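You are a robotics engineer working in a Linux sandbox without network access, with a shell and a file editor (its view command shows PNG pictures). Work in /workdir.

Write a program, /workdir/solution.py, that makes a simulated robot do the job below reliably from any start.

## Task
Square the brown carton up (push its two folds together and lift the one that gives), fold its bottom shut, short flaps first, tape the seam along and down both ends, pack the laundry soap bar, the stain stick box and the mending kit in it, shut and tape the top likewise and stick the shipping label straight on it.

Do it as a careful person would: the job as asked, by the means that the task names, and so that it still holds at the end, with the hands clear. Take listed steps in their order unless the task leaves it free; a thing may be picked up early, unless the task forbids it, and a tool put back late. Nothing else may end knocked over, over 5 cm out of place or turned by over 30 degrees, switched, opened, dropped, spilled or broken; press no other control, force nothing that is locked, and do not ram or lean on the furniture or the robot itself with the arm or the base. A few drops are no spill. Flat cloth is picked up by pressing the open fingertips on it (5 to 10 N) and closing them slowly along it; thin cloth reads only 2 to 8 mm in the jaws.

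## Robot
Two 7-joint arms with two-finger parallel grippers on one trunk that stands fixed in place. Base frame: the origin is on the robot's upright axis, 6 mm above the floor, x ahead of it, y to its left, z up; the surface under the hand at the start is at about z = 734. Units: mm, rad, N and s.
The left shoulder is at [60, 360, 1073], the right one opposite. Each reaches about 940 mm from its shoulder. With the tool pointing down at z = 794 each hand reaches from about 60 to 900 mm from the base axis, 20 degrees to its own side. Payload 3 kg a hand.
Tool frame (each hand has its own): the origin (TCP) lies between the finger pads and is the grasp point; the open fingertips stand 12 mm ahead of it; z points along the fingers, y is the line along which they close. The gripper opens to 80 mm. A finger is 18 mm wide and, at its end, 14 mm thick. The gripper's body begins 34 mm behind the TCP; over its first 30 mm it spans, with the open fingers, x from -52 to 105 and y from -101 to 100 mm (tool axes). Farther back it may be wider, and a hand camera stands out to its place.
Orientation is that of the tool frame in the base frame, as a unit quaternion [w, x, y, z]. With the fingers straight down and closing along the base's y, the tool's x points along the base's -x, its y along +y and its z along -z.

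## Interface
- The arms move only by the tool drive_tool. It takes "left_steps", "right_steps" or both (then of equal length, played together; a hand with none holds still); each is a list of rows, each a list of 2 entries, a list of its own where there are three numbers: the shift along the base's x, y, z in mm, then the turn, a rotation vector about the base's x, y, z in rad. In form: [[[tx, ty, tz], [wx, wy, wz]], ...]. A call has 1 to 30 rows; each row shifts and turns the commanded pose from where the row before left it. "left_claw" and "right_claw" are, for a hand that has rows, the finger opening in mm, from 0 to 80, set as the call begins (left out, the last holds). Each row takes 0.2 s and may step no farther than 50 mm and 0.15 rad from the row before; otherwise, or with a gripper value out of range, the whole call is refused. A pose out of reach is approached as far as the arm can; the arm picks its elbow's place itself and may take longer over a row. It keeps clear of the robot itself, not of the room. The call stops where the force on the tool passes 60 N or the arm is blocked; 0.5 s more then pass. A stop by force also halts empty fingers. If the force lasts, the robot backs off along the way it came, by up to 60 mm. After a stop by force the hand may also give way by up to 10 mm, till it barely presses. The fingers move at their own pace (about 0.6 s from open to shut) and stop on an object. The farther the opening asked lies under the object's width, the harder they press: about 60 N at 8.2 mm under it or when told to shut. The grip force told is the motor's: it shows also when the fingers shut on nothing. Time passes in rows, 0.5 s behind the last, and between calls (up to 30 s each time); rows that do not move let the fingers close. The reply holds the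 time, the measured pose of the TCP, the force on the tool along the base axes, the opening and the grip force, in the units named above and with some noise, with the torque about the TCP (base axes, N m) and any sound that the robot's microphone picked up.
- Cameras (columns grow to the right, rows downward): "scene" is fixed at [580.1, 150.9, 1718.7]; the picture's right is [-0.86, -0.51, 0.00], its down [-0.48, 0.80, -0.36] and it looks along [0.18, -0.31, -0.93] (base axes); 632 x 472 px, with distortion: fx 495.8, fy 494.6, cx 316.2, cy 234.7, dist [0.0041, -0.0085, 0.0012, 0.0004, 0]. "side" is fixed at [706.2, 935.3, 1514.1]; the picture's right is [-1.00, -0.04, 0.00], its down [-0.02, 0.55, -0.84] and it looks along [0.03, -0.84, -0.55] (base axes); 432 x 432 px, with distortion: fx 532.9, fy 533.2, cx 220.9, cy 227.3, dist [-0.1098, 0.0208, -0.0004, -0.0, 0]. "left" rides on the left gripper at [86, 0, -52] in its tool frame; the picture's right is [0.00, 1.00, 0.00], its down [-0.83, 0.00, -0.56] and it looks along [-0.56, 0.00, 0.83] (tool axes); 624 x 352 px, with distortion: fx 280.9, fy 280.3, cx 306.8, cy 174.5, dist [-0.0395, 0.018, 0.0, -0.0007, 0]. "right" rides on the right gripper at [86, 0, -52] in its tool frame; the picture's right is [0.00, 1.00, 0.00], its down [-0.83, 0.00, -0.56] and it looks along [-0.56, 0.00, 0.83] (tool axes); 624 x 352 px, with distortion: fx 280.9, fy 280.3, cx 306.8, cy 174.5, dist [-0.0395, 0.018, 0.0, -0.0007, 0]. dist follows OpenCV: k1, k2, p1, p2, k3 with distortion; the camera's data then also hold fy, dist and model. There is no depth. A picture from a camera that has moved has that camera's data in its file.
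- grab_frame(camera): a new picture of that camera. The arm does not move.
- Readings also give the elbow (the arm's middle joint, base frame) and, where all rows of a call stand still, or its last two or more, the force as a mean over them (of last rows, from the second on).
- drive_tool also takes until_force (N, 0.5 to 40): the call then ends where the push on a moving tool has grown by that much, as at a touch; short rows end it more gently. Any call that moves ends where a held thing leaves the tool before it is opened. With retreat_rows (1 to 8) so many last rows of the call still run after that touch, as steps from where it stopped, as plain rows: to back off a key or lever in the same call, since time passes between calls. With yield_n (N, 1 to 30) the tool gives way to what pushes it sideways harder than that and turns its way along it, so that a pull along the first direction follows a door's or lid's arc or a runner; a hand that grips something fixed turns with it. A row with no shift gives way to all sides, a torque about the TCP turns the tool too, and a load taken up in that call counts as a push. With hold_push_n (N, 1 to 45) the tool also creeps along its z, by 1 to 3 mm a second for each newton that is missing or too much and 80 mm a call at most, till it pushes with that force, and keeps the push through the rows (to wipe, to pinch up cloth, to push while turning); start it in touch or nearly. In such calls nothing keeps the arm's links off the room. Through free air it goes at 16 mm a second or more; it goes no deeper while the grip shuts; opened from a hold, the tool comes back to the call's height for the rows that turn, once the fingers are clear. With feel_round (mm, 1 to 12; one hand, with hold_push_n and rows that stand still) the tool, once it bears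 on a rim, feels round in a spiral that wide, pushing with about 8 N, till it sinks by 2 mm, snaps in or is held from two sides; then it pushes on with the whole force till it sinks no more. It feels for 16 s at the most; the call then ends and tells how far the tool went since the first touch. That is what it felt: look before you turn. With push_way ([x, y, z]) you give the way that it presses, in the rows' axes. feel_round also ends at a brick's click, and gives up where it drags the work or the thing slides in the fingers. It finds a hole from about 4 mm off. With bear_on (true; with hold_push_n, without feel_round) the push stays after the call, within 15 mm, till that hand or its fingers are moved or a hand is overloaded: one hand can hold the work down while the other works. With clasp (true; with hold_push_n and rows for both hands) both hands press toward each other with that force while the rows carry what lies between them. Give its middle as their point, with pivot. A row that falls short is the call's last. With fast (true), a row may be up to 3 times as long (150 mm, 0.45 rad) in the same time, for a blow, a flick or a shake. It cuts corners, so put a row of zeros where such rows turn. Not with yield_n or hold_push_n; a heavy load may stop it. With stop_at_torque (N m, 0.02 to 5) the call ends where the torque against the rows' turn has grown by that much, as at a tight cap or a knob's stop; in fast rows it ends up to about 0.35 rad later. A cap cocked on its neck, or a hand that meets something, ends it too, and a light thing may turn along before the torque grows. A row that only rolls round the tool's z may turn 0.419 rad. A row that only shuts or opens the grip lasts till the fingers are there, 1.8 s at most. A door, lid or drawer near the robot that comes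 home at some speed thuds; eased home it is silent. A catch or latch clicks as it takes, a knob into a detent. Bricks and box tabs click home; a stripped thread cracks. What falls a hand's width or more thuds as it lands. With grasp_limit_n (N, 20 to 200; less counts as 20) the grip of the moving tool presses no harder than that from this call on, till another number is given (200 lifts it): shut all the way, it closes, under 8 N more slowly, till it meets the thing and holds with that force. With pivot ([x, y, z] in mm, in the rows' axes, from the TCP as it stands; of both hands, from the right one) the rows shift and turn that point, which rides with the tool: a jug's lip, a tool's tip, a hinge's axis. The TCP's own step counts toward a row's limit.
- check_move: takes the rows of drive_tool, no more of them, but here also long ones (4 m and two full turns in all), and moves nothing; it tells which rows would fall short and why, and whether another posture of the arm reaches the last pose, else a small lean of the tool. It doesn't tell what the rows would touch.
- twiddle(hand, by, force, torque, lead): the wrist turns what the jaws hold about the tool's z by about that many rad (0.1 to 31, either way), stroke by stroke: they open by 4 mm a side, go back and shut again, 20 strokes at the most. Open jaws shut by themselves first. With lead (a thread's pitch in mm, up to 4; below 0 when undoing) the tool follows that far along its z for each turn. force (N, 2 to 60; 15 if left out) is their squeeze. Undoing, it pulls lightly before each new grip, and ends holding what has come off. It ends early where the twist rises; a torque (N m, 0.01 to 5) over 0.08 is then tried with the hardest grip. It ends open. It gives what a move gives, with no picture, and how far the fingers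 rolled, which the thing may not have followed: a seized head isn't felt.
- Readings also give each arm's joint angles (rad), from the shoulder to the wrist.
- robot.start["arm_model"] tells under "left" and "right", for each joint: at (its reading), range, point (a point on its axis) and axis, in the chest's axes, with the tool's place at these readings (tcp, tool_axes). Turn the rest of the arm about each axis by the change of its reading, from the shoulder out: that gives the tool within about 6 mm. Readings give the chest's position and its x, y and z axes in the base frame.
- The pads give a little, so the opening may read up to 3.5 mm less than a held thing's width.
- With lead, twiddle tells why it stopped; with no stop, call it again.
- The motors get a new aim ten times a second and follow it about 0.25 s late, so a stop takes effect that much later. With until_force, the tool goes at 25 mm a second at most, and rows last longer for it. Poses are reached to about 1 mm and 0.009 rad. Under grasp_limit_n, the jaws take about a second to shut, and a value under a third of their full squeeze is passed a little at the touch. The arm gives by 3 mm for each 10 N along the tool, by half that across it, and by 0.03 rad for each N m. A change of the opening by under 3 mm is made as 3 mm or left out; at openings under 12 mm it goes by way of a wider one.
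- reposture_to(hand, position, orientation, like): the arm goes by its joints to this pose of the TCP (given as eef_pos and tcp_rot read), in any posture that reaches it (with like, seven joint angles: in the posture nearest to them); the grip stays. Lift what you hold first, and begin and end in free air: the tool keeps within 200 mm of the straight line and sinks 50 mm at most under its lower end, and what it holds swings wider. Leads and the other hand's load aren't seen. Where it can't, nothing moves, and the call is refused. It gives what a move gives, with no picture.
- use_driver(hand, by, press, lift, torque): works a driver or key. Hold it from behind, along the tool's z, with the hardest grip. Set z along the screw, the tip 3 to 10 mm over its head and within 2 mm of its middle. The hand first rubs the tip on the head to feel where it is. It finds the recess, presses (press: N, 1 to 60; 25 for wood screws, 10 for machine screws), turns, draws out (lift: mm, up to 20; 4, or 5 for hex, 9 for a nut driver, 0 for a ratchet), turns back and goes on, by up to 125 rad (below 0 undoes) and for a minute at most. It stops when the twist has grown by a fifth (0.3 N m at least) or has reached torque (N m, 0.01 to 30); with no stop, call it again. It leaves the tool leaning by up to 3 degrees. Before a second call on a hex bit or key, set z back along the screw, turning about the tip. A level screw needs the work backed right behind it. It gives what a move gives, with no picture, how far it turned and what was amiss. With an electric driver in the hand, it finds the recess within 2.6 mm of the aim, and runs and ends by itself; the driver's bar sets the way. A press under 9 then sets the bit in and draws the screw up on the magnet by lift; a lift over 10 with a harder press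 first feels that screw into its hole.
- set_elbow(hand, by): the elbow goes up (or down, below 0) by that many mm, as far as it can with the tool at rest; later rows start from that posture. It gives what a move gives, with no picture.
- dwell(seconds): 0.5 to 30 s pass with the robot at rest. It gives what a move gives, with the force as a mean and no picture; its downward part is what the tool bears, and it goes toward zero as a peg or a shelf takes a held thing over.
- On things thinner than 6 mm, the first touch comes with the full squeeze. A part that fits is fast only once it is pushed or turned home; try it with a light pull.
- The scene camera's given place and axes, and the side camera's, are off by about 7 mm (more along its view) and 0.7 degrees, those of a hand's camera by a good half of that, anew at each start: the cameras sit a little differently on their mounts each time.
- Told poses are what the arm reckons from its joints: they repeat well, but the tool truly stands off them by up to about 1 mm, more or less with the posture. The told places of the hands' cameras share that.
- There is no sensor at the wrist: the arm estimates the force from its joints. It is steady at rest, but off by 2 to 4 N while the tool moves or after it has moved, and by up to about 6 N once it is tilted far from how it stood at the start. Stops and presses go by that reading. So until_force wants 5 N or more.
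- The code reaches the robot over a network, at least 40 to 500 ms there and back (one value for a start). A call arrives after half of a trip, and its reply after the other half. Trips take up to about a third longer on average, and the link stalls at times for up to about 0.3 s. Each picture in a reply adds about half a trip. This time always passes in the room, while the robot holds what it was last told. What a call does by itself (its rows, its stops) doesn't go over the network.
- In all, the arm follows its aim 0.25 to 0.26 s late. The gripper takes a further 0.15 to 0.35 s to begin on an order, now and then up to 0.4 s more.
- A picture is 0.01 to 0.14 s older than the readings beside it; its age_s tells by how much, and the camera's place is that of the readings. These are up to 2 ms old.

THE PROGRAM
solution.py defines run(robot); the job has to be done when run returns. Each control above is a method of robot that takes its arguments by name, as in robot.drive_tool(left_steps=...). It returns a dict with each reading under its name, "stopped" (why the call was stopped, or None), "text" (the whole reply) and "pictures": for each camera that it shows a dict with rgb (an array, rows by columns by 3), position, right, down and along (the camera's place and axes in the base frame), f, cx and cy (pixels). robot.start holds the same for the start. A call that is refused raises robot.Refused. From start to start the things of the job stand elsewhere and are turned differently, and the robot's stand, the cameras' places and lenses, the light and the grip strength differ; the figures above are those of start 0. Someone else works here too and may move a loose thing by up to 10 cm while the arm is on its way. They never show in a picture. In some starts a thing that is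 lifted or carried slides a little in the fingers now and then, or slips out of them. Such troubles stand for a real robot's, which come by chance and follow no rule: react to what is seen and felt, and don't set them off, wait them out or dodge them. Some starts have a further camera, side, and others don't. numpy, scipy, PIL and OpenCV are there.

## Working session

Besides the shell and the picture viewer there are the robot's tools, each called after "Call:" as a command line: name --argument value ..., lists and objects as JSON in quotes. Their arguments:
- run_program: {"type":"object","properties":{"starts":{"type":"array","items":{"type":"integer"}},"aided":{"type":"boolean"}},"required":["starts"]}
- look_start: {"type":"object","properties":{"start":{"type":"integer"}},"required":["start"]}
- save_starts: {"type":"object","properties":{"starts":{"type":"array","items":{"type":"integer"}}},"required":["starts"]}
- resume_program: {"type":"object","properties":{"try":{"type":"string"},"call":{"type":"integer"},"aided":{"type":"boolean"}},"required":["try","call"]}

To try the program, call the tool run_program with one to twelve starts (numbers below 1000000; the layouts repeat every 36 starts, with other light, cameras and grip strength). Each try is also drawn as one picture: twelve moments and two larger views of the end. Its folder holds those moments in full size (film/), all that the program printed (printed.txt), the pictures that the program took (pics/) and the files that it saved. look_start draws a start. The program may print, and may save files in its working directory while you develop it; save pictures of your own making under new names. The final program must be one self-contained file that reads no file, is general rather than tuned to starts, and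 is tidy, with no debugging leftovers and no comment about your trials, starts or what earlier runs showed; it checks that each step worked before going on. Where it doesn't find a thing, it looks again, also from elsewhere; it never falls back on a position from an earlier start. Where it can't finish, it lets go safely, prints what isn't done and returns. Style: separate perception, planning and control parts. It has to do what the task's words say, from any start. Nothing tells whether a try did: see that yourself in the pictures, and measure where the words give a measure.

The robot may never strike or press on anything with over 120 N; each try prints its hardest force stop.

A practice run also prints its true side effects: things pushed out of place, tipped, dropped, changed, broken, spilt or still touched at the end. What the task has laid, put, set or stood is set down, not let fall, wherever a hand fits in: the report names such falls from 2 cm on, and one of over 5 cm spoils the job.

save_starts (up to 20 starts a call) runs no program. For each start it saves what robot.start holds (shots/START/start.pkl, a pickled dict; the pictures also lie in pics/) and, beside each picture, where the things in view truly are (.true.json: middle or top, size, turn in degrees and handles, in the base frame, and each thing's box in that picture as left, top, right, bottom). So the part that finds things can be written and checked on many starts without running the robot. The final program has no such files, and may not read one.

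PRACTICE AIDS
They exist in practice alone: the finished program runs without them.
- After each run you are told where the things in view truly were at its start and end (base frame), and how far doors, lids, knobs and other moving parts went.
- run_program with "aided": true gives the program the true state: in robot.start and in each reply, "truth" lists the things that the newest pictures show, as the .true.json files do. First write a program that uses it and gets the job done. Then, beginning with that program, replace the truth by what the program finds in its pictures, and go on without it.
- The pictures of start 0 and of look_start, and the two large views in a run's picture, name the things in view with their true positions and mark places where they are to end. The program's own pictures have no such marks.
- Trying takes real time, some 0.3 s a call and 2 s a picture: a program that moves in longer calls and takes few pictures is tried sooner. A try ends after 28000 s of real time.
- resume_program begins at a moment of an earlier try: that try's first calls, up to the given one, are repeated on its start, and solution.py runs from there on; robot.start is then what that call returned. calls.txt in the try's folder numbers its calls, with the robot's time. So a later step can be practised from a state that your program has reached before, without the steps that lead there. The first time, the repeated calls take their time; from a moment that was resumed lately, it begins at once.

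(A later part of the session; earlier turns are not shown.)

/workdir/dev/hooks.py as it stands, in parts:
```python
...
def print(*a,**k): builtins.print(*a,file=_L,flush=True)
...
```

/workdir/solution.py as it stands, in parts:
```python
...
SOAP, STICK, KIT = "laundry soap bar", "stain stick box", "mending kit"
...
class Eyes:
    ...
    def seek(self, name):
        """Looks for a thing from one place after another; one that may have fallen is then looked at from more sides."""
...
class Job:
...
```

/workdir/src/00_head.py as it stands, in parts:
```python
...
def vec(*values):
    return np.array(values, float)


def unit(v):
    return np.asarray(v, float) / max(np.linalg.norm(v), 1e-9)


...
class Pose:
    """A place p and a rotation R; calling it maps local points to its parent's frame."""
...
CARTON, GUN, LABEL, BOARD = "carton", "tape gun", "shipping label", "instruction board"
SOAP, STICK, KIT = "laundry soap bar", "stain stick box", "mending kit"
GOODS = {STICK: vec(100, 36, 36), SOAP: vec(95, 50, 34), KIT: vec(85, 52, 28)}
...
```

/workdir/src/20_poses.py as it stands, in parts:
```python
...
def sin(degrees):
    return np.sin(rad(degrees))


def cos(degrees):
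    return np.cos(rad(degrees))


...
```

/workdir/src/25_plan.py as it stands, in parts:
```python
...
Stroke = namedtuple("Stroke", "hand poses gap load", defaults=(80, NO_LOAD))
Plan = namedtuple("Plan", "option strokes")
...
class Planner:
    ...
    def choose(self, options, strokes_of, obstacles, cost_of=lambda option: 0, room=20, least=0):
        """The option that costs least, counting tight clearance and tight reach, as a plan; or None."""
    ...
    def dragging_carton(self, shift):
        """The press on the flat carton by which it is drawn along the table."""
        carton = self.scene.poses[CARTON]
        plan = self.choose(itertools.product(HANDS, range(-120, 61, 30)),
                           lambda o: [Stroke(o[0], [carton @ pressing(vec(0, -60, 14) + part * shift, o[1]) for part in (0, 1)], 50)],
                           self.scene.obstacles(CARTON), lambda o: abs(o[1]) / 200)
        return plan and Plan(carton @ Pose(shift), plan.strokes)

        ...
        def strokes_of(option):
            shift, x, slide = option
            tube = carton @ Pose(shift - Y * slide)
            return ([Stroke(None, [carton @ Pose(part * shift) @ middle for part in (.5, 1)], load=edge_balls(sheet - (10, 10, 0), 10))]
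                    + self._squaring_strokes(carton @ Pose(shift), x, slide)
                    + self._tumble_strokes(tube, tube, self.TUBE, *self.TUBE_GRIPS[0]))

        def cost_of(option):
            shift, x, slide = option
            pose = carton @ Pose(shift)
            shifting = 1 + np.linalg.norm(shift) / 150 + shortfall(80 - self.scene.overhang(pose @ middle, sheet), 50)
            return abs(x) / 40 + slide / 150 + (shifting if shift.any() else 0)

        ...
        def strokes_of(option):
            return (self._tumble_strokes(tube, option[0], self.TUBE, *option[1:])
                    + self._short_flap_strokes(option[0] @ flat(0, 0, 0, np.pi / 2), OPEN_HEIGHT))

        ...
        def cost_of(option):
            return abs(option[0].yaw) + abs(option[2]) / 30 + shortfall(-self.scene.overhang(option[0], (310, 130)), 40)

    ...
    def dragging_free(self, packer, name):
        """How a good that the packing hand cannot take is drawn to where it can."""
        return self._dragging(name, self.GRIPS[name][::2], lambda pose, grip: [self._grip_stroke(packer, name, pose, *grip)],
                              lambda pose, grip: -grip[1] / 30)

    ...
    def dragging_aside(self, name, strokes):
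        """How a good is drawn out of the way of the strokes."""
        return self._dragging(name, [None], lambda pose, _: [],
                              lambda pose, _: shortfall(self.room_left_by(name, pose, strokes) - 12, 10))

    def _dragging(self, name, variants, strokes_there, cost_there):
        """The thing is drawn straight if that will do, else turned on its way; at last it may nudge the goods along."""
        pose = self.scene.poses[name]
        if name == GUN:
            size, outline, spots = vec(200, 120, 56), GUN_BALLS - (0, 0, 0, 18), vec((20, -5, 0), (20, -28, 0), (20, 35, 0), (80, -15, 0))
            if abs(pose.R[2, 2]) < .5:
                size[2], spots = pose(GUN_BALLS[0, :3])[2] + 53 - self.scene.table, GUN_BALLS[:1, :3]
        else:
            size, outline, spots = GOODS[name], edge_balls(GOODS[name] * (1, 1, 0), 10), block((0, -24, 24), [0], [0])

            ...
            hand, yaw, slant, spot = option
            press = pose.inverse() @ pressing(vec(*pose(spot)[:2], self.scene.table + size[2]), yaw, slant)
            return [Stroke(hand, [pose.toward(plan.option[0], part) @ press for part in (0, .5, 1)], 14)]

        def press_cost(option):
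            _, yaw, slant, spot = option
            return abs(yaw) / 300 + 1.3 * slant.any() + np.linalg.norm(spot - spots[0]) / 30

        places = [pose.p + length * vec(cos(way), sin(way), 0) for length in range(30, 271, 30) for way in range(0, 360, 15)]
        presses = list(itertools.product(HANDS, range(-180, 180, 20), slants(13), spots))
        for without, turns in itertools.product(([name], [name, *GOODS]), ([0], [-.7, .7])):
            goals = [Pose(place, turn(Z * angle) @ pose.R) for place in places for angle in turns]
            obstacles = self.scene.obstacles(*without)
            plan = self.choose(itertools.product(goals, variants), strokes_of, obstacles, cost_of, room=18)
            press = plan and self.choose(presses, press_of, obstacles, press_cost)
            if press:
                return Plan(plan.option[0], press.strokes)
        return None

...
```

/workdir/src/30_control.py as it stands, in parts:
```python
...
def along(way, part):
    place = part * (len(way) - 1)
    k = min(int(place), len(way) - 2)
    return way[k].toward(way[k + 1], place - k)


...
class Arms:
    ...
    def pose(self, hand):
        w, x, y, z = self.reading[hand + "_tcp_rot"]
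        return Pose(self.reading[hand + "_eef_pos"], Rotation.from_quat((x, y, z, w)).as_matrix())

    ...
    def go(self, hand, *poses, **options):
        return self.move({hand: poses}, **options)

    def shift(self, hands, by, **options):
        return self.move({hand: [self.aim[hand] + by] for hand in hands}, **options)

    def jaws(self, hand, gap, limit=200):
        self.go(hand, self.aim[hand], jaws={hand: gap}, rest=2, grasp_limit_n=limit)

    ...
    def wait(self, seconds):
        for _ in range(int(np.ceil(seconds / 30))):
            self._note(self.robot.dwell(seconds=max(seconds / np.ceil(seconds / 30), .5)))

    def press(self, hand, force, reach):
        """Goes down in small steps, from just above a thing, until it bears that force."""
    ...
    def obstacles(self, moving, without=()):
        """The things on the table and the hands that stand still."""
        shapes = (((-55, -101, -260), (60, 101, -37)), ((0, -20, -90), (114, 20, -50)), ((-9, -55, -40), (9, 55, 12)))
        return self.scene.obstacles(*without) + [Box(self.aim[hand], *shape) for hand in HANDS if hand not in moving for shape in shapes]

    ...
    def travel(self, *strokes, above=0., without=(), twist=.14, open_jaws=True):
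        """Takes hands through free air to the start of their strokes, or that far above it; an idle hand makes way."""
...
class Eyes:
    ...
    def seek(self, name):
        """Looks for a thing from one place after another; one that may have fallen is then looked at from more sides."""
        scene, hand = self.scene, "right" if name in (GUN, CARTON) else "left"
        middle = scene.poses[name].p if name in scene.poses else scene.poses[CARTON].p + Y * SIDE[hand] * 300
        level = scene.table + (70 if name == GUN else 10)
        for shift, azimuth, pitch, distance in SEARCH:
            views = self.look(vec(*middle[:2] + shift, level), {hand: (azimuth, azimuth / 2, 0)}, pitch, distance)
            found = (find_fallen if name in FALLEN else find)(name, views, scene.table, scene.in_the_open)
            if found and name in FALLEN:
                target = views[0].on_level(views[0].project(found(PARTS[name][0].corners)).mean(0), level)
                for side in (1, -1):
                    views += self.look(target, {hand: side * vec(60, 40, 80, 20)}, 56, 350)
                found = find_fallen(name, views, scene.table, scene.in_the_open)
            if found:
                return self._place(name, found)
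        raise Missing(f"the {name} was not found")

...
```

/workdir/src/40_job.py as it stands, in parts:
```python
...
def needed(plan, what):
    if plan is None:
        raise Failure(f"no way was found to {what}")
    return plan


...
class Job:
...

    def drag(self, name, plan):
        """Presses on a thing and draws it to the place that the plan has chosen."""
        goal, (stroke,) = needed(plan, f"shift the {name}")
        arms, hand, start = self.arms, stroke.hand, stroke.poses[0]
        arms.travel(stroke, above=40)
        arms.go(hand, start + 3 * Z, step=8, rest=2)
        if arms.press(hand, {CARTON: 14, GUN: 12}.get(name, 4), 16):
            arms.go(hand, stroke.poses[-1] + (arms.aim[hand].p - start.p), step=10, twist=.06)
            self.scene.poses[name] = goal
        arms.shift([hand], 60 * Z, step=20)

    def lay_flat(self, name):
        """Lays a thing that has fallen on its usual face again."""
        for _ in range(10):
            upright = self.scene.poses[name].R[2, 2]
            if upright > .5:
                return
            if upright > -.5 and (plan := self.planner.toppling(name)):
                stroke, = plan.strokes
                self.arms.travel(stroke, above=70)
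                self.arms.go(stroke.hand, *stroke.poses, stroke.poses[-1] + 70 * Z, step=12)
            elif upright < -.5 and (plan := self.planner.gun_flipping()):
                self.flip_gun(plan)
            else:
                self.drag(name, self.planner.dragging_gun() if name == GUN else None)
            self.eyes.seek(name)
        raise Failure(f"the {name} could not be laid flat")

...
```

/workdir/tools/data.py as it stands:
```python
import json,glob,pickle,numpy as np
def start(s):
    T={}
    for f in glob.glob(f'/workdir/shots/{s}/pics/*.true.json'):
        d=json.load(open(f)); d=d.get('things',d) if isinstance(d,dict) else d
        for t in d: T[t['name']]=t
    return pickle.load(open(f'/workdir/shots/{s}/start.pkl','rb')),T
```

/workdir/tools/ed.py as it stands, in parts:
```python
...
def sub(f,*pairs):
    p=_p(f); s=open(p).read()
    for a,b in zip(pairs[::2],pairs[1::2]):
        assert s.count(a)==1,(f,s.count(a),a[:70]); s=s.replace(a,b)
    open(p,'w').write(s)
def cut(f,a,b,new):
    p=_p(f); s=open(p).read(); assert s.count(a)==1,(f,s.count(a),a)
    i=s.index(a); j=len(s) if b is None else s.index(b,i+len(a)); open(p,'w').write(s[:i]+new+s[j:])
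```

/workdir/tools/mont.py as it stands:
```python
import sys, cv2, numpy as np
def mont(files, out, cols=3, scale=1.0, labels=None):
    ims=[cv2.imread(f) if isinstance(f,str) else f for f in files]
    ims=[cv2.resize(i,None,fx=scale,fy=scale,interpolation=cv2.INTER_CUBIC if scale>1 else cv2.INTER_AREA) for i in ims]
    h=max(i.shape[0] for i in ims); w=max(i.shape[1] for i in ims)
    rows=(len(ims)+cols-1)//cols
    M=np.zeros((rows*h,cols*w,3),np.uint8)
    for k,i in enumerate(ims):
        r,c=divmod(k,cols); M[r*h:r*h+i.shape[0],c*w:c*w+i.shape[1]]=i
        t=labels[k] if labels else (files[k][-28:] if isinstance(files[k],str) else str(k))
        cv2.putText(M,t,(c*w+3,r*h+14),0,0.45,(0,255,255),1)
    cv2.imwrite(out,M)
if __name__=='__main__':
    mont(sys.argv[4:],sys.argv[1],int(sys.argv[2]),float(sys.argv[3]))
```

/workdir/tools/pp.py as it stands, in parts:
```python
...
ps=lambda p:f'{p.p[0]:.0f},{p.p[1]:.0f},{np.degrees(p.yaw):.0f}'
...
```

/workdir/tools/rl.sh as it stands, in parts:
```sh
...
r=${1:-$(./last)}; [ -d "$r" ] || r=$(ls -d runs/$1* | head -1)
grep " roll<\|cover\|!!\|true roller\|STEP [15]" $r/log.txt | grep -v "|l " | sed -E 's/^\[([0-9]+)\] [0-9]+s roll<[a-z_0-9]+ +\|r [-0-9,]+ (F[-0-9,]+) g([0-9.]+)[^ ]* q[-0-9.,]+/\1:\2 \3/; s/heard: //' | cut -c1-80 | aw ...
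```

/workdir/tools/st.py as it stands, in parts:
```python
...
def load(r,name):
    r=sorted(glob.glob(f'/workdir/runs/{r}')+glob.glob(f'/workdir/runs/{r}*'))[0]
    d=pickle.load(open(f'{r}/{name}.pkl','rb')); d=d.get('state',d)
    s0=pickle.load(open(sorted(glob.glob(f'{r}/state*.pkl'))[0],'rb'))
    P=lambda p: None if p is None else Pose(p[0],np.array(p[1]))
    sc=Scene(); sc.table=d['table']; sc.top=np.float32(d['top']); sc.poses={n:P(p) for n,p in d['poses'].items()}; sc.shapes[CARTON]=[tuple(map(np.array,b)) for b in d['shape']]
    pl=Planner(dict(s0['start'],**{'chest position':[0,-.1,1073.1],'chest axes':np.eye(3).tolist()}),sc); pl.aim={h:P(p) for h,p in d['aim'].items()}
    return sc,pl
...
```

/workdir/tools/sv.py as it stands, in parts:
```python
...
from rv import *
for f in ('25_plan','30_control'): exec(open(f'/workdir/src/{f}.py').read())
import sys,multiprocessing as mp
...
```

```bash
cd /workdir && sed -n '355,470p' runs/093_start57/log.txt | grep -E "PIC|drag<pack|find_fallen" | sed -E 's/carto:[^ ]* //; s/ (soap|stick|label):[^ ]*//g; s/ q[-0-9.,]+//; s/ bb=.*//' | cut -c1-140 | uniq | head -60; ls runs/093_start57/v39*.png; cat dev/hooks.py | head -80
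```

```text
[300] 745s drag<pack  |r 629,-3,787 F1,-1,0 g14.0
[306] 754s drag<pack  |r 572,12,783 F5,-3,6 g13.9
[307] 755s drag<pack  |r 570,12,841 F2,-1,-0 g14.0
[311] snap<look PIC left kit:609,5,757/115 feede:772,80,781/-80 lb=90 rb=90 bw=91 lw=89 rw=89
     find_fallen mending kit -> 603.8,4.4,115.2 
[314] snap<look PIC left kit:609,5,757/115 feede:772,80,781/-80 fb=90 lb=90 bw=91 lw=89 rw=89
[317] snap<look PIC left kit:609,5,757/115 feede:772,80,781/-80 lb=90 rb=90 bw=91 lw=89 rw=89
     find_fallen mending kit -> 603.8,4.8,114.7 
[320] 782s drag<pack  |l 605,4,787 F1,2,2 g14.0
[326] 789s drag<pack  |l 576,11,783 F3,-1,4 g14.0
[327] 790s drag<pack  |l 576,13,840 F1,1,0 g14.0
[330] snap<look PIC left kit:608,5,757/115 feede:772,80,781/-80 lb=90 rb=90 bw=91 lw=89 rw=89
     find_fallen mending kit -> 602.1,5.1,115.1 
[333] snap<look PIC left kit:608,5,757/115 feede:772,80,781/-80 fb=90 lb=90 bw=91 lw=89 rw=89
[336] snap<look PIC left kit:608,5,757/115 feede:772,80,781/-80 lb=90 rb=90 bw=91 lw=89 rw=89
     find_fallen mending kit -> 602.4,4.7,114.4 
[339] 815s drag<pack  |r 602,5,787 F1,0,-0 g13.8
[346] 823s drag<pack  |r 574,13,783 F3,-2,5 g13.8
[347] 825s drag<pack  |r 573,13,840 F0,-0,-2 g13.8
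[351] snap<look PIC left kit:602,8,757/115 feede:772,80,781/-80 lb=90 rb=90 bw=91 lw=89 rw=89
     find_fallen mending kit -> 597.5,7.2,115.2 
[354] snap<look PIC left kit:602,8,757/115 feede:772,80,781/-80 fb=90 lb=90 bw=91 lw=89 rw=89
[357] snap<look PIC left kit:602,8,757/115 feede:772,80,781/-80 lb=90 rb=90 bw=91 lw=89 rw=89
     find_fallen mending kit -> 597.8,7.6,114.8 
[360] 852s drag<pack  |l 598,7,786 F1,2,1 g14.3
[365] 858s drag<pack  |l 569,14,783 F1,1,5 g14.3
[366] 859s drag<pack  |l 568,15,842 F0,2,1 g14.3
[369] snap<look PIC left kit:602,8,757/115 feede:772,80,781/-80 lb=90 rb=90 bw=91 lw=89 rw=89
     find_fallen mending kit -> 596.6,8.0,115.1 
[372] snap<look PIC left kit:602,8,757/115 feede:772,80,781/-80 fb=90 lb=90 bw=91 lw=89 rw=89
[375] snap<look PIC left kit:602,8,757/115 feede:772,80,781/-80 lb=90 rb=90 bw=91 lw=89 rw=89
     find_fallen mending kit -> 597.5,7.7,114.5 
[378] 881s drag<pack  |l 598,7,786 F0,1,0 g14.0
[384] 889s drag<pack  |l 569,15,783 F1,1,5 g14.2
[385] 890s drag<pack  |l 568,15,841 F0,2,0 g14.0
[388] snap<look PIC left kit:599,9,757/115 feede:772,80,781/-80 lb=90 rb=90 bw=91 lw=89 rw=89
     find_fallen mending kit -> 592.9,8.5,114.6 
[391] snap<look PIC left kit:599,9,757/115 feede:772,80,781/-80
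[395] snap<look PIC left kit:599,9,757/115 feede:772,80,781/-80
     find_fallen mending kit -> 593.4,8.9,114.9 
runs/093_start57/v391.png
runs/093_start57/v395.png


# ======== DEV ONLY ========
import re, builtins, pickle, sys, time, traceback, base64, zlib
np.set_printoptions(legacy="1.25",precision=2, suppress=True, linewidth=170)
_L=open('log.txt','w')
def print(*a,**k): builtins.print(*a,file=_L,flush=True)
def fm(v,n=0): return ','.join(f'{x:.{n}f}' for x in v)
def ps(p): return 'None' if p is None else f'{p.p[0]:.1f},{p.p[1]:.1f},{np.degrees(p.yaw):.1f}'
def _where():
    f=sys._getframe(2); names=[]
    while f and f.f_code.co_name!='run':
        if f.f_code.co_name not in ('move','go','shift','<lambda>','<listcomp>','call','wrapped'): names.append(f.f_code.co_name)
        f=f.f_back
    return '<'.join(names[:2])
def _truth(T):
    o=[]; a={}
    for t in T:
        n=t['name']
        if 'now' in t and n.startswith('brown'): a[''.join(w[0] for w in n.split()[2:4])]=t['now']
        elif not n.startswith('brown carton '): o.append(f"{n.split()[:2][-1][:5]}:{fm(t['centre'])}/{t['yaw']:.0f}"+(f"/t{t['tilt']:.0f}" if t.get('tilt',0)>2 else ''))
    return ' '.join(o)+' '+' '.join(f'{k}={a[k]:.0f}' for k in sorted(a,key=lambda k:k[1:]+k[0]) if abs(a[k])>1.5)
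class Spy:
    def __init__(s,robot,n): s.r=robot; s.n=n; s.start=robot.start; s.Refused=robot.Refused; s.job=None; s.t=0
    def __getattr__(s,name):
        def call(**k):
            w=_where()
            try: rep=getattr(s.r,name)(**k)
            except s.Refused as e: s.n+=1; print(f'[{s.n}] {w} {name} REFUSED',str(e)[:200]); raise
            s.n+=1
            if name=='grab_frame':
                p=rep['pictures'][k['camera']]; T=rep.get('truth') or []; T=T.get('things',T) if isinstance(T,dict) else T
                cv2.imwrite(f'v{s.n:03d}.png',p['rgb'][:,:,::-1]); h=k['camera']
                pickle.dump(dict({a:b for a,b in p.items() if a!='rgb'},truth=T,hand=h,where=w,gap=s.job.arms.gap(h) if h in HANDS else 0,state=_state(s.job)),open(f'v{s.n:03d}.pkl','wb'))
                print(f'[{s.n}] {w} PIC {h}',_truth(T)); return rep
            hs=[h for h in HANDS if h+'_steps' in k or k.get('hand')==h] or HANDS; s.t=rep['time']
            extra=[l for l in rep['text'].split('\n') if l and not l.startswith(('left_','right_','time','chest','stops so','hardest')) and 'joints allow' not in l]
            print(f"[{s.n}] {rep['time']:.0f}s {w}",name[:6] if name!='drive_tool' else '',*[f"|{h[0]} {fm(rep[h+'_eef_pos'])} F{fm(rep[h+'_force'])} g{rep[h+'_finger_gap']:.1f}"+(f"/{rep[h+'_grasp_force']:.1f}" if rep[h+'_grasp_force']>.4 else '')+(' q'+fm(rep[h+'_joint angles'],1)) for h in hs],*[e[:150] for e in extra])
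            if globals().get('WATCH') and re.search(WATCH,w):
                T=s.r.grab_frame(camera='scene').get('truth') or []; s.n+=1; print('      T',_truth(T.get('things',T) if isinstance(T,dict) else T))
            return rep
        return call
def _state(job):
    P=lambda p: None if p is None else (p.p.tolist(),p.R.tolist())
    sc=job.scene
    return dict(table=float(sc.table),top=None if sc.top is None else sc.top.tolist(),poses={n:P(p) for n,p in sc.poses.items()},shape=[[list(map(float,v)) for v in b] for b in sc.shapes[CARTON]],
                mounts={h:m.tolist() for h,m in job.eyes.mounts.items()},chroma={h:np.mean(m,0).tolist() for h,m in job.eyes.chromas.items() if m},aim={h:P(p) for h,p in job.arms.aim.items()},home=P(job.gun_home),packer=job.packer)
def _restore(job,d):
    P=lambda p: None if p is None else Pose(p[0],np.array(p[1]))
    sc=job.scene; sc.table=d['table']; sc.top=np.float32(d['top']); sc.poses={n:P(p) for n,p in d['poses'].items()}; sc.shapes[CARTON]=[tuple(map(np.array,b)) for b in d['shape']]
    for h in HANDS: job.eyes.mounts[h][:]=d['mounts'][h]; job.eyes.chromas[h]=[np.array(d['chroma'][h])]*3; job.arms.aim[h]=P(d['aim'][h])
    job.gun_home=P(d['home']); job.packer=d['packer']
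def _show(x):
    if isinstance(x,Pose): return ps(x)
    if isinstance(x,Plan): return _show(x.option)
    if isinstance(x,(tuple,list)): return '('+' '.join(map(_show,x[:6]))+')'
    if isinstance(x,float): return f'{x:.2f}'
    return str(x)
def _trace(owner,name):
    f=owner[name] if isinstance(owner,dict) else getattr(owner,name)
    def wrapped(*a,**k):
        t=time.process_time(); r=f(*a,**k); t=time.process_time()-t
        print('    ',name,*[x for x in a if isinstance(x,str)],'->',_show(r),f'{t:.0f}s' if t>2 else ''); return r
    owner.__setitem__(name,wrapped) if isinstance(owner,dict) else setattr(owner,name,wrapped)
for _n in TRACE:
    if _n in globals(): _trace(globals(),_n)
    else:
        for _c in (Planner,Job,Eyes):
            if hasattr(_c,_n): _trace(_c,_n)
def run(robot):
    spy=Spy(robot,RESUME['call'] if RESUME else 0)
    if RESUME: spy.start=dict(RESUME['start'],**robot.start)
    job=spy.job=Job(spy); steps=job.steps(); first=0; t0=time.time(); msg='ALL DONE'
    if RESUME: _restore(job,RESUME); first=RESUME['step']
    try:
        for k in range(first,min(len(steps),LAST+1)+1):
            pickle.dump(dict(_state(job),call=spy.n,step=k,start={'arm_model':spy.start['arm_model']}),open(f'state{k}.pkl','wb'))
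            if k>=len(steps) or k>LAST: break
            print(f'=== STEP {k} {steps[k][0]} call {spy.n} real {time.time()-t0:.0f}s cpu {time.process_time():.0f}s'); steps[k][1]()
        if LAST>=len(steps)-1: job.withdraw()
```

```bash
cd /workdir && grep -n "def pressing" -A12 src/20_poses.py; grep -n "def toppling" -A12 src/20_poses.py; grep -n "def holding_good" -A14 src/20_poses.py; grep -n "def gathering" -A14 src/20_poses.py
```

```text
199:def pressing(point, yaw, slant=0 * X):
200-    return tip(point, slant - Z, -vec(cos(yaw), sin(yaw), 0))
201-
202-
203-def toppling(top, way, yaw, slant):
204-    """The fingertips sweep through the top of a thing that stands on a narrow face."""
205-    return [pressing(top + reach * way, yaw, slant) for reach in (-62, 22)]
206-
207-
208-# Both hands' first looks: x, half the distance between the hands, their turn inward and their tilt.
209-SURVEY = [(400, 270, 0, 0), (520, 240, 45, 12), (640, 210, 85, 0)]
210-# Looks for a missing thing: the shift from where it is expected, azimuth, pitch and distance.
211-SEARCH = [((0, 0), 0, 70, 330), ((0, 0), -50, 60, 380), ((0, 0), 50, 60, 380), ((-150, 0), 0, 85, 420),
203:def toppling(top, way, yaw, slant):
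204-    """The fingertips sweep through the top of a thing that stands on a narrow face."""
205-    return [pressing(top + reach * way, yaw, slant) for reach in (-62, 22)]
206-
207-
208-# Both hands' first looks: x, half the distance between the hands, their turn inward and their tilt.
209-SURVEY = [(400, 270, 0, 0), (520, 240, 45, 12), (640, 210, 85, 0)]
210-# Looks for a missing thing: the shift from where it is expected, azimuth, pitch and distance.
211-SEARCH = [((0, 0), 0, 70, 330), ((0, 0), -50, 60, 380), ((0, 0), 50, 60, 380), ((-150, 0), 0, 85, 420),
212-          ((0, 200), 0, 70, 420), ((0, -200), 0, 70, 420), ((150, 0), -20, 60, 420)]
213-
214-
215-def viewing(target, azimuth, pitch, distance):
161:def holding_good(name, lean):
162-    """The hand on a good that reaches out under the camera, as near its middle as the carton's wall allows."""
163-    length, _, height = GOODS[name]
164-    tilt = STOW_LEAN - lean
165-    overhang, depth = (22, 0) if name == SOAP else ((41 - (height - 7) * sin(tilt)) / cos(tilt), 7)
166-    return Pose((overhang - length / 2, 0, height - depth), axes(vec(-sin(lean), 0, -cos(lean)), X))
167-
168-
169-def eyeing_good(name):
170-    """The hand over a good, turned as for the grip and tilted so that its camera looks down on it."""
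171-    return tip(vec(-45, 0, GOODS[name][2] + 90), vec(sin(20), 0, -cos(20)), X)
172-
173-
174-def in_carton(x, roll, z):
175-    """The hand in the open carton; it leans toward its camera to fit between the long walls."""
193:def gathering(edge):
194-    """The hand's way down to just above a good whose outer edge lies at that x, and the jaws' gap that reaches it."""
195-    x = np.sign(edge) * 18
196-    return [in_carton(x / 2, 0, z) for z in (265, 205, 187, 130)] + [in_carton(x, 0, 63)], min(2 * abs(edge) - 72, 80)
197-
198-
199-def pressing(point, yaw, slant=0 * X):
200-    return tip(point, slant - Z, -vec(cos(yaw), sin(yaw), 0))
201-
202-
203-def toppling(top, way, yaw, slant):
204-    """The fingertips sweep through the top of a thing that stands on a narrow face."""
205-    return [pressing(top + reach * way, yaw, slant) for reach in (-62, 22)]
206-
207-
```

```bash
cd /workdir && ls runs/093_start57/ | grep -v "^v" ; ls runs/093_start57/film | tail -4; ./py tools/mont.py /tmp/m.png 2 1 runs/093_start57/v388.png runs/093_start57/v395.png $(ls runs/093_start57/film/*.png | tail -2)
```

```text
calls.txt
film
film.png
log.txt
pics
printed.txt
solution.py
state0.pkl
state1.pkl
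state2.pkl
state3.pkl
state4.pkl
state5.pkl
state6.pkl
state7.pkl
08_483s.png
09_602s.png
10_783s.png
11_920s.png
```

View /tmp/m.png

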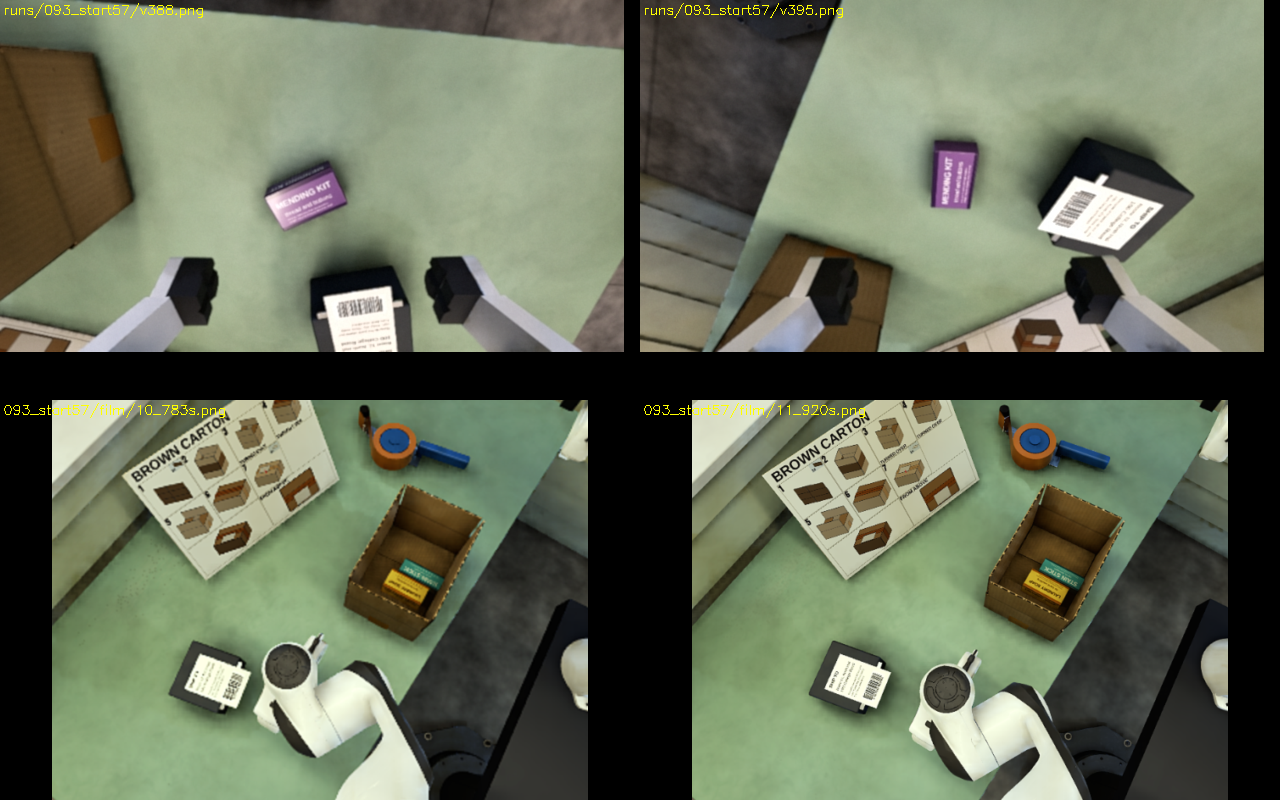

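```bash
cd /workdir && cp -r src bak/src_ctx13 && cat > /tmp/e.py <<'EOF'
from ed import *
sub('30_control', '''        level = scene.table + (70 if name == GUN else 10)
''', '''        level = scene.table + (70 if name == GUN else 10)
        if self.arms.gap(hand) <= 3:
            self.arms.jaws(hand, 20)
''')
sub('20_poses', '''def toppling(top, way, yaw, slant):''', '''def pushing(name, way, flip, lean):
    """The fingertips behind a good that is to slide that way, in its axes, and the gap that spreads them along its face."""
    ahead = vec(cos(way), sin(way), 0)
    depth, breadth = np.abs([ahead, np.cross(Z, ahead)]) @ GOODS[name]
    return pressing(Z * (GOODS[name][2] - 17) - ahead * (depth / 2 + 9 + PUSH_PLAY), way + flip, -sin(lean) * ahead), max(breadth - 45, 6)


def toppling(top, way, yaw, slant):''')
sub('20_poses', '''def pressing(point, yaw, slant=0 * X):''', '''PUSH_PLAY = 10


def pressing(point, yaw, slant=0 * X):''')
sub('25_plan', '''        return plan and Plan(carton @ Pose(shift), plan.strokes)''', '''        return plan and Plan((carton @ Pose(shift), 14), plan.strokes)''')
sub('25_plan', '''        """The thing is drawn straight if that will do, else turned on its way; at last it may nudge the goods along."""''',
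'''        """Gives the thing's goal and the force with which it is pressed down on its way there.

        A good is pushed from behind if that will do. Else the thing is pressed on and drawn: straight, else turned on
        its way; at last it may nudge the goods along.
        """''',
'''        places = [pose.p + length * vec(cos(way), sin(way), 0) for length in range(30, 271, 30) for way in range(0, 360, 15)]
''', '''        def push_of(option):
            goal, variant, hand, *manner = option
            push, gap = pushing(name, *manner)
            return [Stroke(hand, [pose @ push, goal @ push + PUSH_PLAY * unit(goal.p - pose.p)], gap)] + strokes_of((goal, variant))

        for ways in () if name == GUN else ((90, 270), (0, 180)):
            pushes = [(pose @ Pose(length * vec(cos(way), sin(way), 0)), variant, hand, way, flip, lean) for way in ways
                      for length in range(30, 181, 30) for variant in variants for hand in HANDS for flip in (0, 180) for lean in (0, 15)]
            if plan := self.choose(pushes, push_of, self.scene.obstacles(name), lambda o: cost_of(o[:2]) + o[5] / 30, room=18, least=4):
                return Plan((plan.option[0], 0), plan.strokes[:1])
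        places = [pose.p + length * vec(cos(way), sin(way), 0) for length in range(30, 271, 30) for way in range(0, 360, 15)]
''', '''                return Plan(plan.option[0], press.strokes)''', '''                return Plan((plan.option[0], 12 if name == GUN else 6), press.strokes)''')
cut('40_job', '    def drag(self, name, plan):', '    def lay_flat(self, name):', '''    def drag(self, name, plan):
        """Pushes or draws a thing to the place that the plan has chosen."""
        (goal, force), (stroke,) = needed(plan, f"shift the {name}")
        arms, hand, start = self.arms, stroke.hand, stroke.poses[0]
        arms.travel(stroke, above=50)
        with contextlib.suppress(Stopped):
            if not arms.go(hand, start + 3 * Z, step=5, until_force=8) or force:
                arms.wait(.5)
                if arms.press(hand, force, 16):
                    arms.go(hand, stroke.poses[-1] + (arms.aim[hand].p - start.p), step=10, twist=.06)
                    self.scene.poses[name] = goal
        arms.shift([hand], 70 * Z, step=20)

''')
EOF
./py /tmp/e.py; cat tools/ed.py; cat tools/st.py; grep -n "drag" tools/pp.py
```

```text
import glob
def _p(f):
    g=glob.glob(f'/workdir/src/{f}*'); return g[0] if g and '/' not in f else '/workdir/'+f
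def sub(f,*pairs):
    p=_p(f); s=open(p).read()
    for a,b in zip(pairs[::2],pairs[1::2]):
        assert s.count(a)==1,(f,s.count(a),a[:70]); s=s.replace(a,b)
    open(p,'w').write(s)
def cut(f,a,b,new):
    p=_p(f); s=open(p).read(); assert s.count(a)==1,(f,s.count(a),a)
    i=s.index(a); j=len(s) if b is None else s.index(b,i+len(a)); open(p,'w').write(s[:i]+new+s[j:])
"""planner on a saved state: sc,P=load('052_start0', 'state1' or 'v123')"""
import sys,pickle,glob,os; sys.path[:0]=['/workdir/tools']
for f in ('00_head','10_vision','20_poses','25_plan'): exec(open(f'/workdir/src/{f}.py').read())
np.set_printoptions(precision=2,suppress=True,linewidth=170)
WHY=int(os.environ.get('WHY',0)); exec(open('/workdir/dev/why.py').read())
def load(r,name):
    r=sorted(glob.glob(f'/workdir/runs/{r}')+glob.glob(f'/workdir/runs/{r}*'))[0]
    d=pickle.load(open(f'{r}/{name}.pkl','rb')); d=d.get('state',d)
    s0=pickle.load(open(sorted(glob.glob(f'{r}/state*.pkl'))[0],'rb'))
    P=lambda p: None if p is None else Pose(p[0],np.array(p[1]))
    sc=Scene(); sc.table=d['table']; sc.top=np.float32(d['top']); sc.poses={n:P(p) for n,p in d['poses'].items()}; sc.shapes[CARTON]=[tuple(map(np.array,b)) for b in d['shape']]
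    pl=Planner(dict(s0['start'],**{'chest position':[0,-.1,1073.1],'chest axes':np.eye(3).tolist()}),sc); pl.aim={h:P(p) for h,p in d['aim'].items()}
    return sc,pl
ps=lambda p:f'{p.p[0]:.0f},{p.p[1]:.0f},{np.degrees(p.yaw):.0f}'
26:            else: sc.poses[n]=P.dragging_aside(n,q.strokes).option
27:        if q.option[0].any(): d=P.dragging_carton(q.option[0]); o+=['d'+d.strokes[0].hand[0],rate(P,d,ob())]
43:                n=c[0]; q=P.dragging_free(h,n); o+=[n[:1]+'DRAG'+rate(P,q,sc.obstacles(n))]
```

```bash
cd /workdir && cat > /tmp/e.py <<'EOF'
from ed import *
sub('40_job', '''            if not arms.go(hand, start + 3 * Z, step=5, until_force=8) or force:
                arms.wait(.5)
                if arms.press(hand, force, 16):
                    arms.go(hand, stroke.poses[-1] + (arms.aim[hand].p - start.p), step=10, twist=.06)
                    self.scene.poses[name] = goal
''', '''            landed = arms.go(hand, start + 3 * Z, step=5, rest=2, until_force=8)
            if arms.press(hand, force, 16) if force else not landed:
                arms.go(hand, stroke.poses[-1] + (arms.aim[hand].p - start.p), step=10, twist=.06)
                self.scene.poses[name] = goal
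''')
sub('20_poses', '''    return pressing(Z * (GOODS[name][2] - 17) - ahead * (depth / 2 + 9 + PUSH_PLAY), way + flip, -sin(lean) * ahead), max(breadth - 45, 6)
''', '''    point = Z * (GOODS[name][2] - 17) - ahead * (depth / 2 + 9 + 17 * sin(lean) + PUSH_PLAY)
    return pressing(point, way + flip, -sin(lean) * ahead), max(breadth - 45, 6)
''')
EOF
./py /tmp/e.py; sed -n 20,50p tools/pp.py; cat > /tmp/t.py <<'EOF'
from st import *
import time
for v in ('v395','v297'):
  try: sc,P=load('093_start57',v)
  except Exception as e: print(e); continue
  t=time.time(); q=P.dragging_free('right',KIT); print(ps(sc.poses[KIT]),'->',ps(q.option[0]),q.option[1],q.strokes[0].hand,q.strokes[0].gap,[p.p for p in q.strokes[0].poses],q.strokes[0].poses[0].R[:,2],time.time()-t)
EOF
./py /tmp/t.py; ls runs/093_start57/v29*.pkl
```

```text
def test(s):
    sc,P=setup(s); o=[f'{s:2d}']; t0=time.time(); ob=lambda *a: sc.obstacles(CARTON,*a)
    try:
        wo,q=P.making_room(); o+=['sq',str(q.option[0][:2]),str(q.option[1:]),*[w[:4].upper() for w in wo],rate(P,q,ob(*wo))]
        for n in wo:
            if n==GUN: sc.poses[n]=P.gun_aside(q.strokes).option
            else: sc.poses[n]=P.dragging_aside(n,q.strokes).option
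        if q.option[0].any(): d=P.dragging_carton(q.option[0]); o+=['d'+d.strokes[0].hand[0],rate(P,d,ob())]
        c=sc.poses[CARTON]; sc.set_carton(c@Pose(q.option[0]-Y*(q.option[2]-10)),P.TUBE)
        q=P.standing_up(); o+=['up',rate(P,q,ob())]; sc.set_carton(q.option[0]@flat(0,0,0,np.pi/2),P.STANDING)
        q=P.taping_place(OPEN_HEIGHT); o+=['T',rate(P,q,ob())]; T=q.option; o+=[ps(T)]
        q=P.turning(T,OPEN_HEIGHT); o+=['t',rate(P,q,ob())]; sc.set_carton(T,P.STANDING)
        q=P.gun_grip(); o+=['g',rate(P,q,sc.obstacles(GUN)),f'{np.degrees(np.arcsin(q.option.R[0,2])):.0f}']
        q=P.flipping(0); o+=['f',rate(P,q,ob())]; sc.set_carton(q.option[0],P.STANDING[::-1])
        q=P.flipping(1,q.option[1]); o+=[rate(P,q,ob())]; sc.set_carton(q.option[0],P.STANDING)
        q=P.packing_place(); o+=['P',rate(P,q,ob())]; T,h=q.option; o+=[h[0].upper()]
        q=P.turning(T,SHUT_HEIGHT); o+=['t',rate(P,q,ob())]; sc.set_carton(T,P.STANDING)
        left=list(GOODS)
        while left:
            c=[n for n in left if n!=KIT or len(left)==1]
            n=next((n for n in c if P.good_grip(h,n)),None)
            if n: o+=[n[:1]+rate(P,P.good_grip(h,n),sc.obstacles(n))]
            else:
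                n=c[0]; q=P.dragging_free(h,n); o+=[n[:1]+'DRAG'+rate(P,q,sc.obstacles(n))]
            left.remove(n); del sc.poses[n]
        q=P.taping_place(SHUT_HEIGHT); o+=['T',rate(P,q,ob())]; T=q.option
        q=P.turning(T,SHUT_HEIGHT); o+=['t',rate(P,q,ob())]; sc.set_carton(T,P.STANDING)
        q=P.labelling(); o+=['L',rate(P,q,ob(LABEL))]; o+=[str(q.option)]; q=P.smoothing(P.label_spot()); o+=['s',q.option[0][0],rate(P,q,ob())]
    except (AttributeError,Failure) as e: o+=['!!',str(e)[:30]]
    return ' '.join(x for x in o if x)+f' {time.time()-t0:.0f}s'
if __name__=='__main__':
569,16,114 -> 541,3,114 0 right 40.0 [array([609.49,  34.16, 766.65]), array([573.09,  17.58, 766.65])] [ 0.  0. -1.] 0.5222265720367432
629,-2,115 -> 552,161,115 0 left 7.0 [array([654.81, -57.5 , 766.65]), array([573.99, 114.45, 766.65])] [ 0.  0. -1.] 0.6974043846130371
runs/093_start57/v297.pkl
```

```bash
cd /workdir && cat > /tmp/e.py <<'EOF'
from ed import *
sub('20_poses', 'max(breadth - 45, 6)','max(breadth - 36, 6)')
sub('tools/pp.py','P.dragging_aside(n,q.strokes).option','P.dragging_aside(n,q.strokes).option[0]')
EOF
./py /tmp/e.py; ./build from=093_start57:7 last=7; grep -n "STEP" runs/093_start53/log.txt
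```

```text
resume 093_start57 call 195
1:=== STEP 0 find the things call 0 real 0s cpu 0s
32:=== STEP 1 square the carton up call 17 real 48s cpu 9s
89:=== STEP 2 stand it bottom up call 66 real 211s cpu 16s
104:=== STEP 3 fold the bottom's short flaps call 78 real 239s cpu 18s
119:=== STEP 4 fold the bottom's long flaps call 89 real 266s cpu 19s
146:=== STEP 5 tape the bottom call 112 real 340s cpu 27s
195:    print(f'=== STEP {k} {steps[k][0]} call {spy.n} real {time.time()-t0:.0f}s cpu {time.process_time():.0f}s'); steps[k][1]()
```

Call:
resume_program --try "093_start57" --call 195 --aided true

```text
start 57: the program ran to its end; ended at 899 s after 191 calls; force stops 0; side effects: none; picture: runs/096_start57/film.png
truly, at the start (base frame, mm): brown carton middle [631.0, -192.0, 745.0], turned -100.0 degrees; laundry soap bar middle [496.0, 2.0, 760.0], turned -180.0 degrees; brown carton inside top [587.0, -184.0, 832.0], turned -100.0 degrees; stain stick box middle [488.0, 76.0, 761.0], turned -10.0 degrees; mending kit middle [629.0, -2.0, 757.0], turned 115.0 degrees; shipping label middle [747.0, 76.0, 819.0], turned -80.0 degrees; brown carton back bottom flap middle [510.0, -344.0, 755.0], turned to 0.0 degrees (shut 90.0, open 0.0); brown carton back wall middle [603.0, -359.0, 755.0], turned to 178.0 degrees (shut 90.0, open 0.0); brown carton front bottom flap middle [538.0, -176.0, 745.0], turned to 0.0 degrees (shut 90.0, open 0.0); brown carton left bottom flap middle [548.0, -142.0, 752.0], turned to 0.0 degrees (shut 90.0, open 0.0); brown carton left wall middle [637.0, -157.0, 752.0], turned to 2.0 degrees (shut 90.0, open 0.0); brown carton back top flap middle [695.0, -375.0, 755.0], turned to 0.0 degrees (shut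 90.0, open 0.0); brown carton front top flap middle [723.0, -207.0, 745.0], turned to 0.0 degrees (shut 90.0, open 0.0); brown carton left top flap middle [725.0, -172.0, 752.0], turned to 0.0 degrees (shut 90.0, open 0.0); label feeder middle [772.0, 80.0, 781.0], turned -80.0 degrees; leaflet middle [944.0, -333.0, 876.0], turned -109.0 degrees
truly, at the end (base frame, mm): brown carton middle [608.0, -332.0, 796.0], turned -90.0 degrees; laundry soap bar middle [505.0, -310.0, 767.0], turned 0.0 degrees; brown carton inside top [521.0, -332.0, 751.0], turned -90.0 degrees; stain stick box middle [487.0, -357.0, 767.0], turned 0.0 degrees; mending kit middle [482.0, -328.0, 799.0], turned 1.0 degrees; shipping label middle [747.0, 76.0, 819.0], turned -80.0 degrees; brown carton front top flap middle [608.0, -332.0, 890.0], turned to 0.2 degrees (shut 90.0, open 0.0); brown carton back top flap middle [434.0, -336.0, 890.0], turned to 0.1 degrees (shut 90.0, open 0.0); brown carton left top flap middle [520.0, -211.0, 886.0], turned to -1.4 degrees (shut 90.0, open 0.0); brown carton right top flap middle [522.0, -455.0, 886.0], turned to 0.3 degrees (shut 90.0, open 0.0); brown carton back wall middle [434.0, -336.0, 796.0], turned to 91.2 degrees (shut 90.0, open 0.0); brown carton left wall middle [520.0, -212.0, 796.0], turned to 88.8 degrees (shut 90.0, open 0.0); brown carton right wall middle [521.0, -456.0, 796.0], turned to 88.8 degrees (shut 90.0, open 0.0); brown carton front bottom flap middle [565.0, -332.0, 745.0], turned to 90.2 degrees (shut 90.0, open 0.0); brown carton back bottom flap middle [477.0, -336.0, 745.0], turned to 90.2 degrees (shut 90.0, open 0.0); brown carton left bottom flap middle [521.0, -255.0, 749.0], turned to 89.9 degrees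 (shut 90.0, open 0.0)
truly, parts that move: brown carton back bottom flap turns from 90 (shut) to 0 (open) degrees: 0 at the start, 0 to 90.4 on the way, 90.2 at the end; brown carton back wall turns from 90 (shut) to 0 (open) degrees: 178 at the start, 45 to 178 on the way, 91.2 at the end; brown carton front bottom flap turns from 90 (shut) to 0 (open) degrees: 0 at the start, 0 to 90.4 on the way, 90.2 at the end; brown carton left bottom flap turns from 90 (shut) to 0 (open) degrees: 0 at the start, 0 to 156.5 on the way, 89.9 at the end; brown carton left wall turns from 90 (shut) to 0 (open) degrees: 2 at the start, 2 to 135 on the way, 88.8 at the end; brown carton back top flap turns from 90 (shut) to 0 (open) degrees: 0 at the start, -0.9 to 3.2 on the way, 0.1 at the end; brown carton front top flap turns from 90 (shut) to 0 (open) degrees: 0 at the start, -0.8 to 3.5 on the way, 0.2 at the end; brown carton left top flap turns from 90 (shut) to 0 (open) degrees: 0 at the start, -1.4 to 0 on the way, -1.4 at the end
ALL DONE sim 898s real 222s
```

```bash
cd /workdir && grep -E "drag<|find_fallen" -A1 runs/096_start57/log.txt | sed -E 's/carto:[^ ]* //; s/ (soap|stick|label):[^ ]*//g; s/ q[-0-9.,]+//; s/ bb=.*//' | cut -c1-150 | head -20; cat dev/x7.py; ./lg 093_start53 "STEP 5" | tail -45
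```

```text
[301] 751s drag<pack  |l 670,17,769 F0,-0,2 g49.0
[302] 753s drag<pack  |l 609,-11,772 F6,5,10 g49.0
[303] 755s drag<pack  |l 607,-13,839 F0,2,0 g49.0
[304] 761s _cross<travel  |l 531,-28,992 F-1,1,1 g80.0
--
     find_fallen mending kit -> 569.2,-26.6,115.1 
[307] 764s _cross<travel  |l 486,-96,991 F1,1,0 g80.0
--
     find_fallen mending kit -> 571.7,-25.9,113.7 
     good_grip right mending kit -> (0 4 20) 

def take_label(self):
    arms = self.arms
    arms.aim={h:arms.pose(h) for h in HANDS}
    self.arms.jaws("left", 0, limit=25)
    arms.shift(HANDS, 50 * Z, step=15)
    assert not self.eyes.laid_label()
    return 0, self.bring_label(0)
Job.take_label=take_label
[118] 358s travel |r 744,-672,866 F-0,-0,-0 g56.1
[119] snap<grip_gun PIC right carto:672,-262,885/-5/t90 bb=90 fb=90 lb=91 rb=92 bt=2 bw=92 lw=88
     track tape gun -> 769.8,-638.4,27.5 
[120] 360s grip_gun |r 743,-672,777 F-0,-0,0 g56.1
[121] 362s jaws |r 742,-672,778 F-1,-0,3 g22.0/38.8
[122] 364s run_tape |r 743,-673,867 F-2,-2,-5 g22.0/39.1
[123] 370s _cross |r 776,-394,1072 F-2,-3,-7 g22.0/39.5
[124] 372s travel |r 776,-394,1072 F-3,-4,-5 g22.0/39.3
[125] 374s roll |r 810,-311,1074 F-3,-2,-2 g0.0/30.4 heard: thud stopped in row 7 (right hand): the held thing left the tool; the commanded pose is now the measured one
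  !! Slipped stopped in row 7 (right hand): the held thing left the tool; the commanded pose is now the
[126] 376s tape  |l 596,-170,1039 F-2,-2,-2
[127] 381s _cross |l 380,460,1073 F-1,0,-0 |r 768,-310,1056 F-1,-1,0 g0.0/30.2
[128] 382s travel |l 380,460,1074 F-2,-0,-0 |r 768,-311,1056 F-1,-1,-0 g0.0/30.7
[129] 383s travel |l 380,460,1079 F-1,0,-1 |r 768,-310,1056 F-1,-1,-0 g0.0/29.8
[130] snap<look PIC right carto:672,-262,885/-5/t90 bb=53 fb=53 lb=91 rb=92 bw=92 lw=88 rw=88
     find_fallen tape gun -> None 
[131] 387s _cross |r 740,-228,1088 F0,-1,-1 g0.0/30.5
[132] 388s travel |r 740,-229,1088 F0,-1,-0 g0.0/30.6
[133] snap<look PIC right carto:672,-262,885/-5/t90 bb=53 fb=53 lb=91 rb=92 bw=92 lw=88 rw=88
     find_fallen tape gun -> None 
[134] 393s _cross |r 741,-394,1088 F0,0,-1 g0.0/30.0
[135] 394s travel |r 740,-394,1088 F0,1,-1 g0.0/29.7
[136] snap<look PIC right carto:672,-262,885/-5/t90 bb=53 fb=53 lb=91 rb=92 bw=92 lw=88 rw=88
     find_fallen tape gun -> None 
[137] 398s _cross |r 604,-311,1144 F-0,-3,-1 g0.0/30.4
[138] 399s travel |r 604,-311,1144 F0,-2,-1 g0.0/31.0
[139] snap<look PIC right carto:672,-262,885/-5/t90 bb=53 fb=53 lb=91 rb=92 bw=92 lw=88 rw=88
     find_fallen tape gun -> None 
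[140] 402s _cross |r 671,-111,1118 F0,-1,-0 g0.0/29.9
[141] 403s travel |r 672,-111,1118 F0,-1,0 g0.0/30.2
[142] snap<look PIC right carto:672,-262,885/-5/t90 bb=53 fb=53 lb=91 rb=92 bw=92 lw=88 rw=88
     find_fallen tape gun -> None 
[143] 407s _cross |r 671,-511,1118 F-0,0,0 g0.0/30.1
[144] 408s travel |r 671,-511,1118 F-1,-1,-0 g0.0/29.8
[145] snap<look PIC right carto:672,-262,885/-5/t90 bb=53 fb=53 lb=91 rb=92 lw=88 rw=88
     find_fallen tape gun -> None 
[146] 412s _cross |r 782,-249,1089 F-0,-0,0 g0.0/30.3
[147] 414s travel |r 783,-247,1090 F0,-1,-1 g0.0/30.4
[148] snap<look PIC right carto:672,-262,885/-5/t90 bb=53 fb=53 lb=91 rb=92 bw=92 lw=88 rw=88
     find_fallen tape gun -> None 
  !! Missing the tape gun was not found
FAILED step 5 call 148: Missing the tape gun was not found
    ("tape the bottom", lambda: self.tape(OPEN_HEIGHT)),
<run_path>.Missing: the tape gun was not found
```

```bash
cd /workdir && cat > /tmp/e.py <<'EOF'
from ed import *
sub('20_poses', '''    point = Z * (GOODS[name][2] - 17) - ahead * (depth / 2 + 9 + 17 * sin(lean) + PUSH_PLAY)
''','''    point = 4 * Z - ahead * (depth / 2 + 9 + 25 * max(sin(lean), 0) + PUSH_PLAY)
''')
sub('25_plan','for lean in (0, 15)]\n            if plan','for lean in (-8, 0, 12)]\n            if plan', 'o[5] / 30, room=18','o[5] / 10, room=18')
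EOF
./py /tmp/e.py; cat > dev/x8.py <<'EOF'

def pack(self):
    for n in (SOAP,STICK): del self.scene.poses[n]
    self.arms.aim={h:self.arms.pose(h) for h in HANDS}
    q=self.planner.dragging_free(self.packer, KIT); print(q.strokes[0].poses[0].R[:,2])
    self.drag(KIT, q)
    self.eyes.seek(KIT)
Job.pack=pack
EOF
./build from=096_start57:7 last=7 extra=dev/x8.py; sed -i "s/^RESUME=\(.*\)$/RESUME=\1/" solution.py; grep -n "^\[29[5-9]\]" runs/096_start57/log.txt | cut -c1-120
```

```text
resume 096_start57 call 195
114:[295] 738s _cross<travel  |r 537,-333,996 F1,-2,0 g80.0 q0.1,0.2,-0.1,2.0,0.0,1.5,0.0
115:[296] 739s travel<look  |r 537,-333,996 F0,-2,0 g80.0 q0.1,0.2,-0.1,2.0,0.0,1.5,0.0
116:[297] snap<look PIC right carto:608,-332,796/-90/t90 soap:505,-310,767/0/t6 stick:487,-357,767/0/t7 kit:629,-2,757/1
121:[298] 746s _cross<travel  |l 671,18,867 F1,0,1 g49.0 q0.5,0.7,0.1,1.7,-0.4,0.7,-1.9 |r 380,-602,1075 F2,0,-0 g80.0 q
122:[299] 747s travel<drag  |l 671,18,817 F-0,0,1 g49.0 q0.5,0.7,0.0,1.7,-0.4,0.6,-1.8 |r 380,-602,1075 F0,-1,0 g80.0 q-
```

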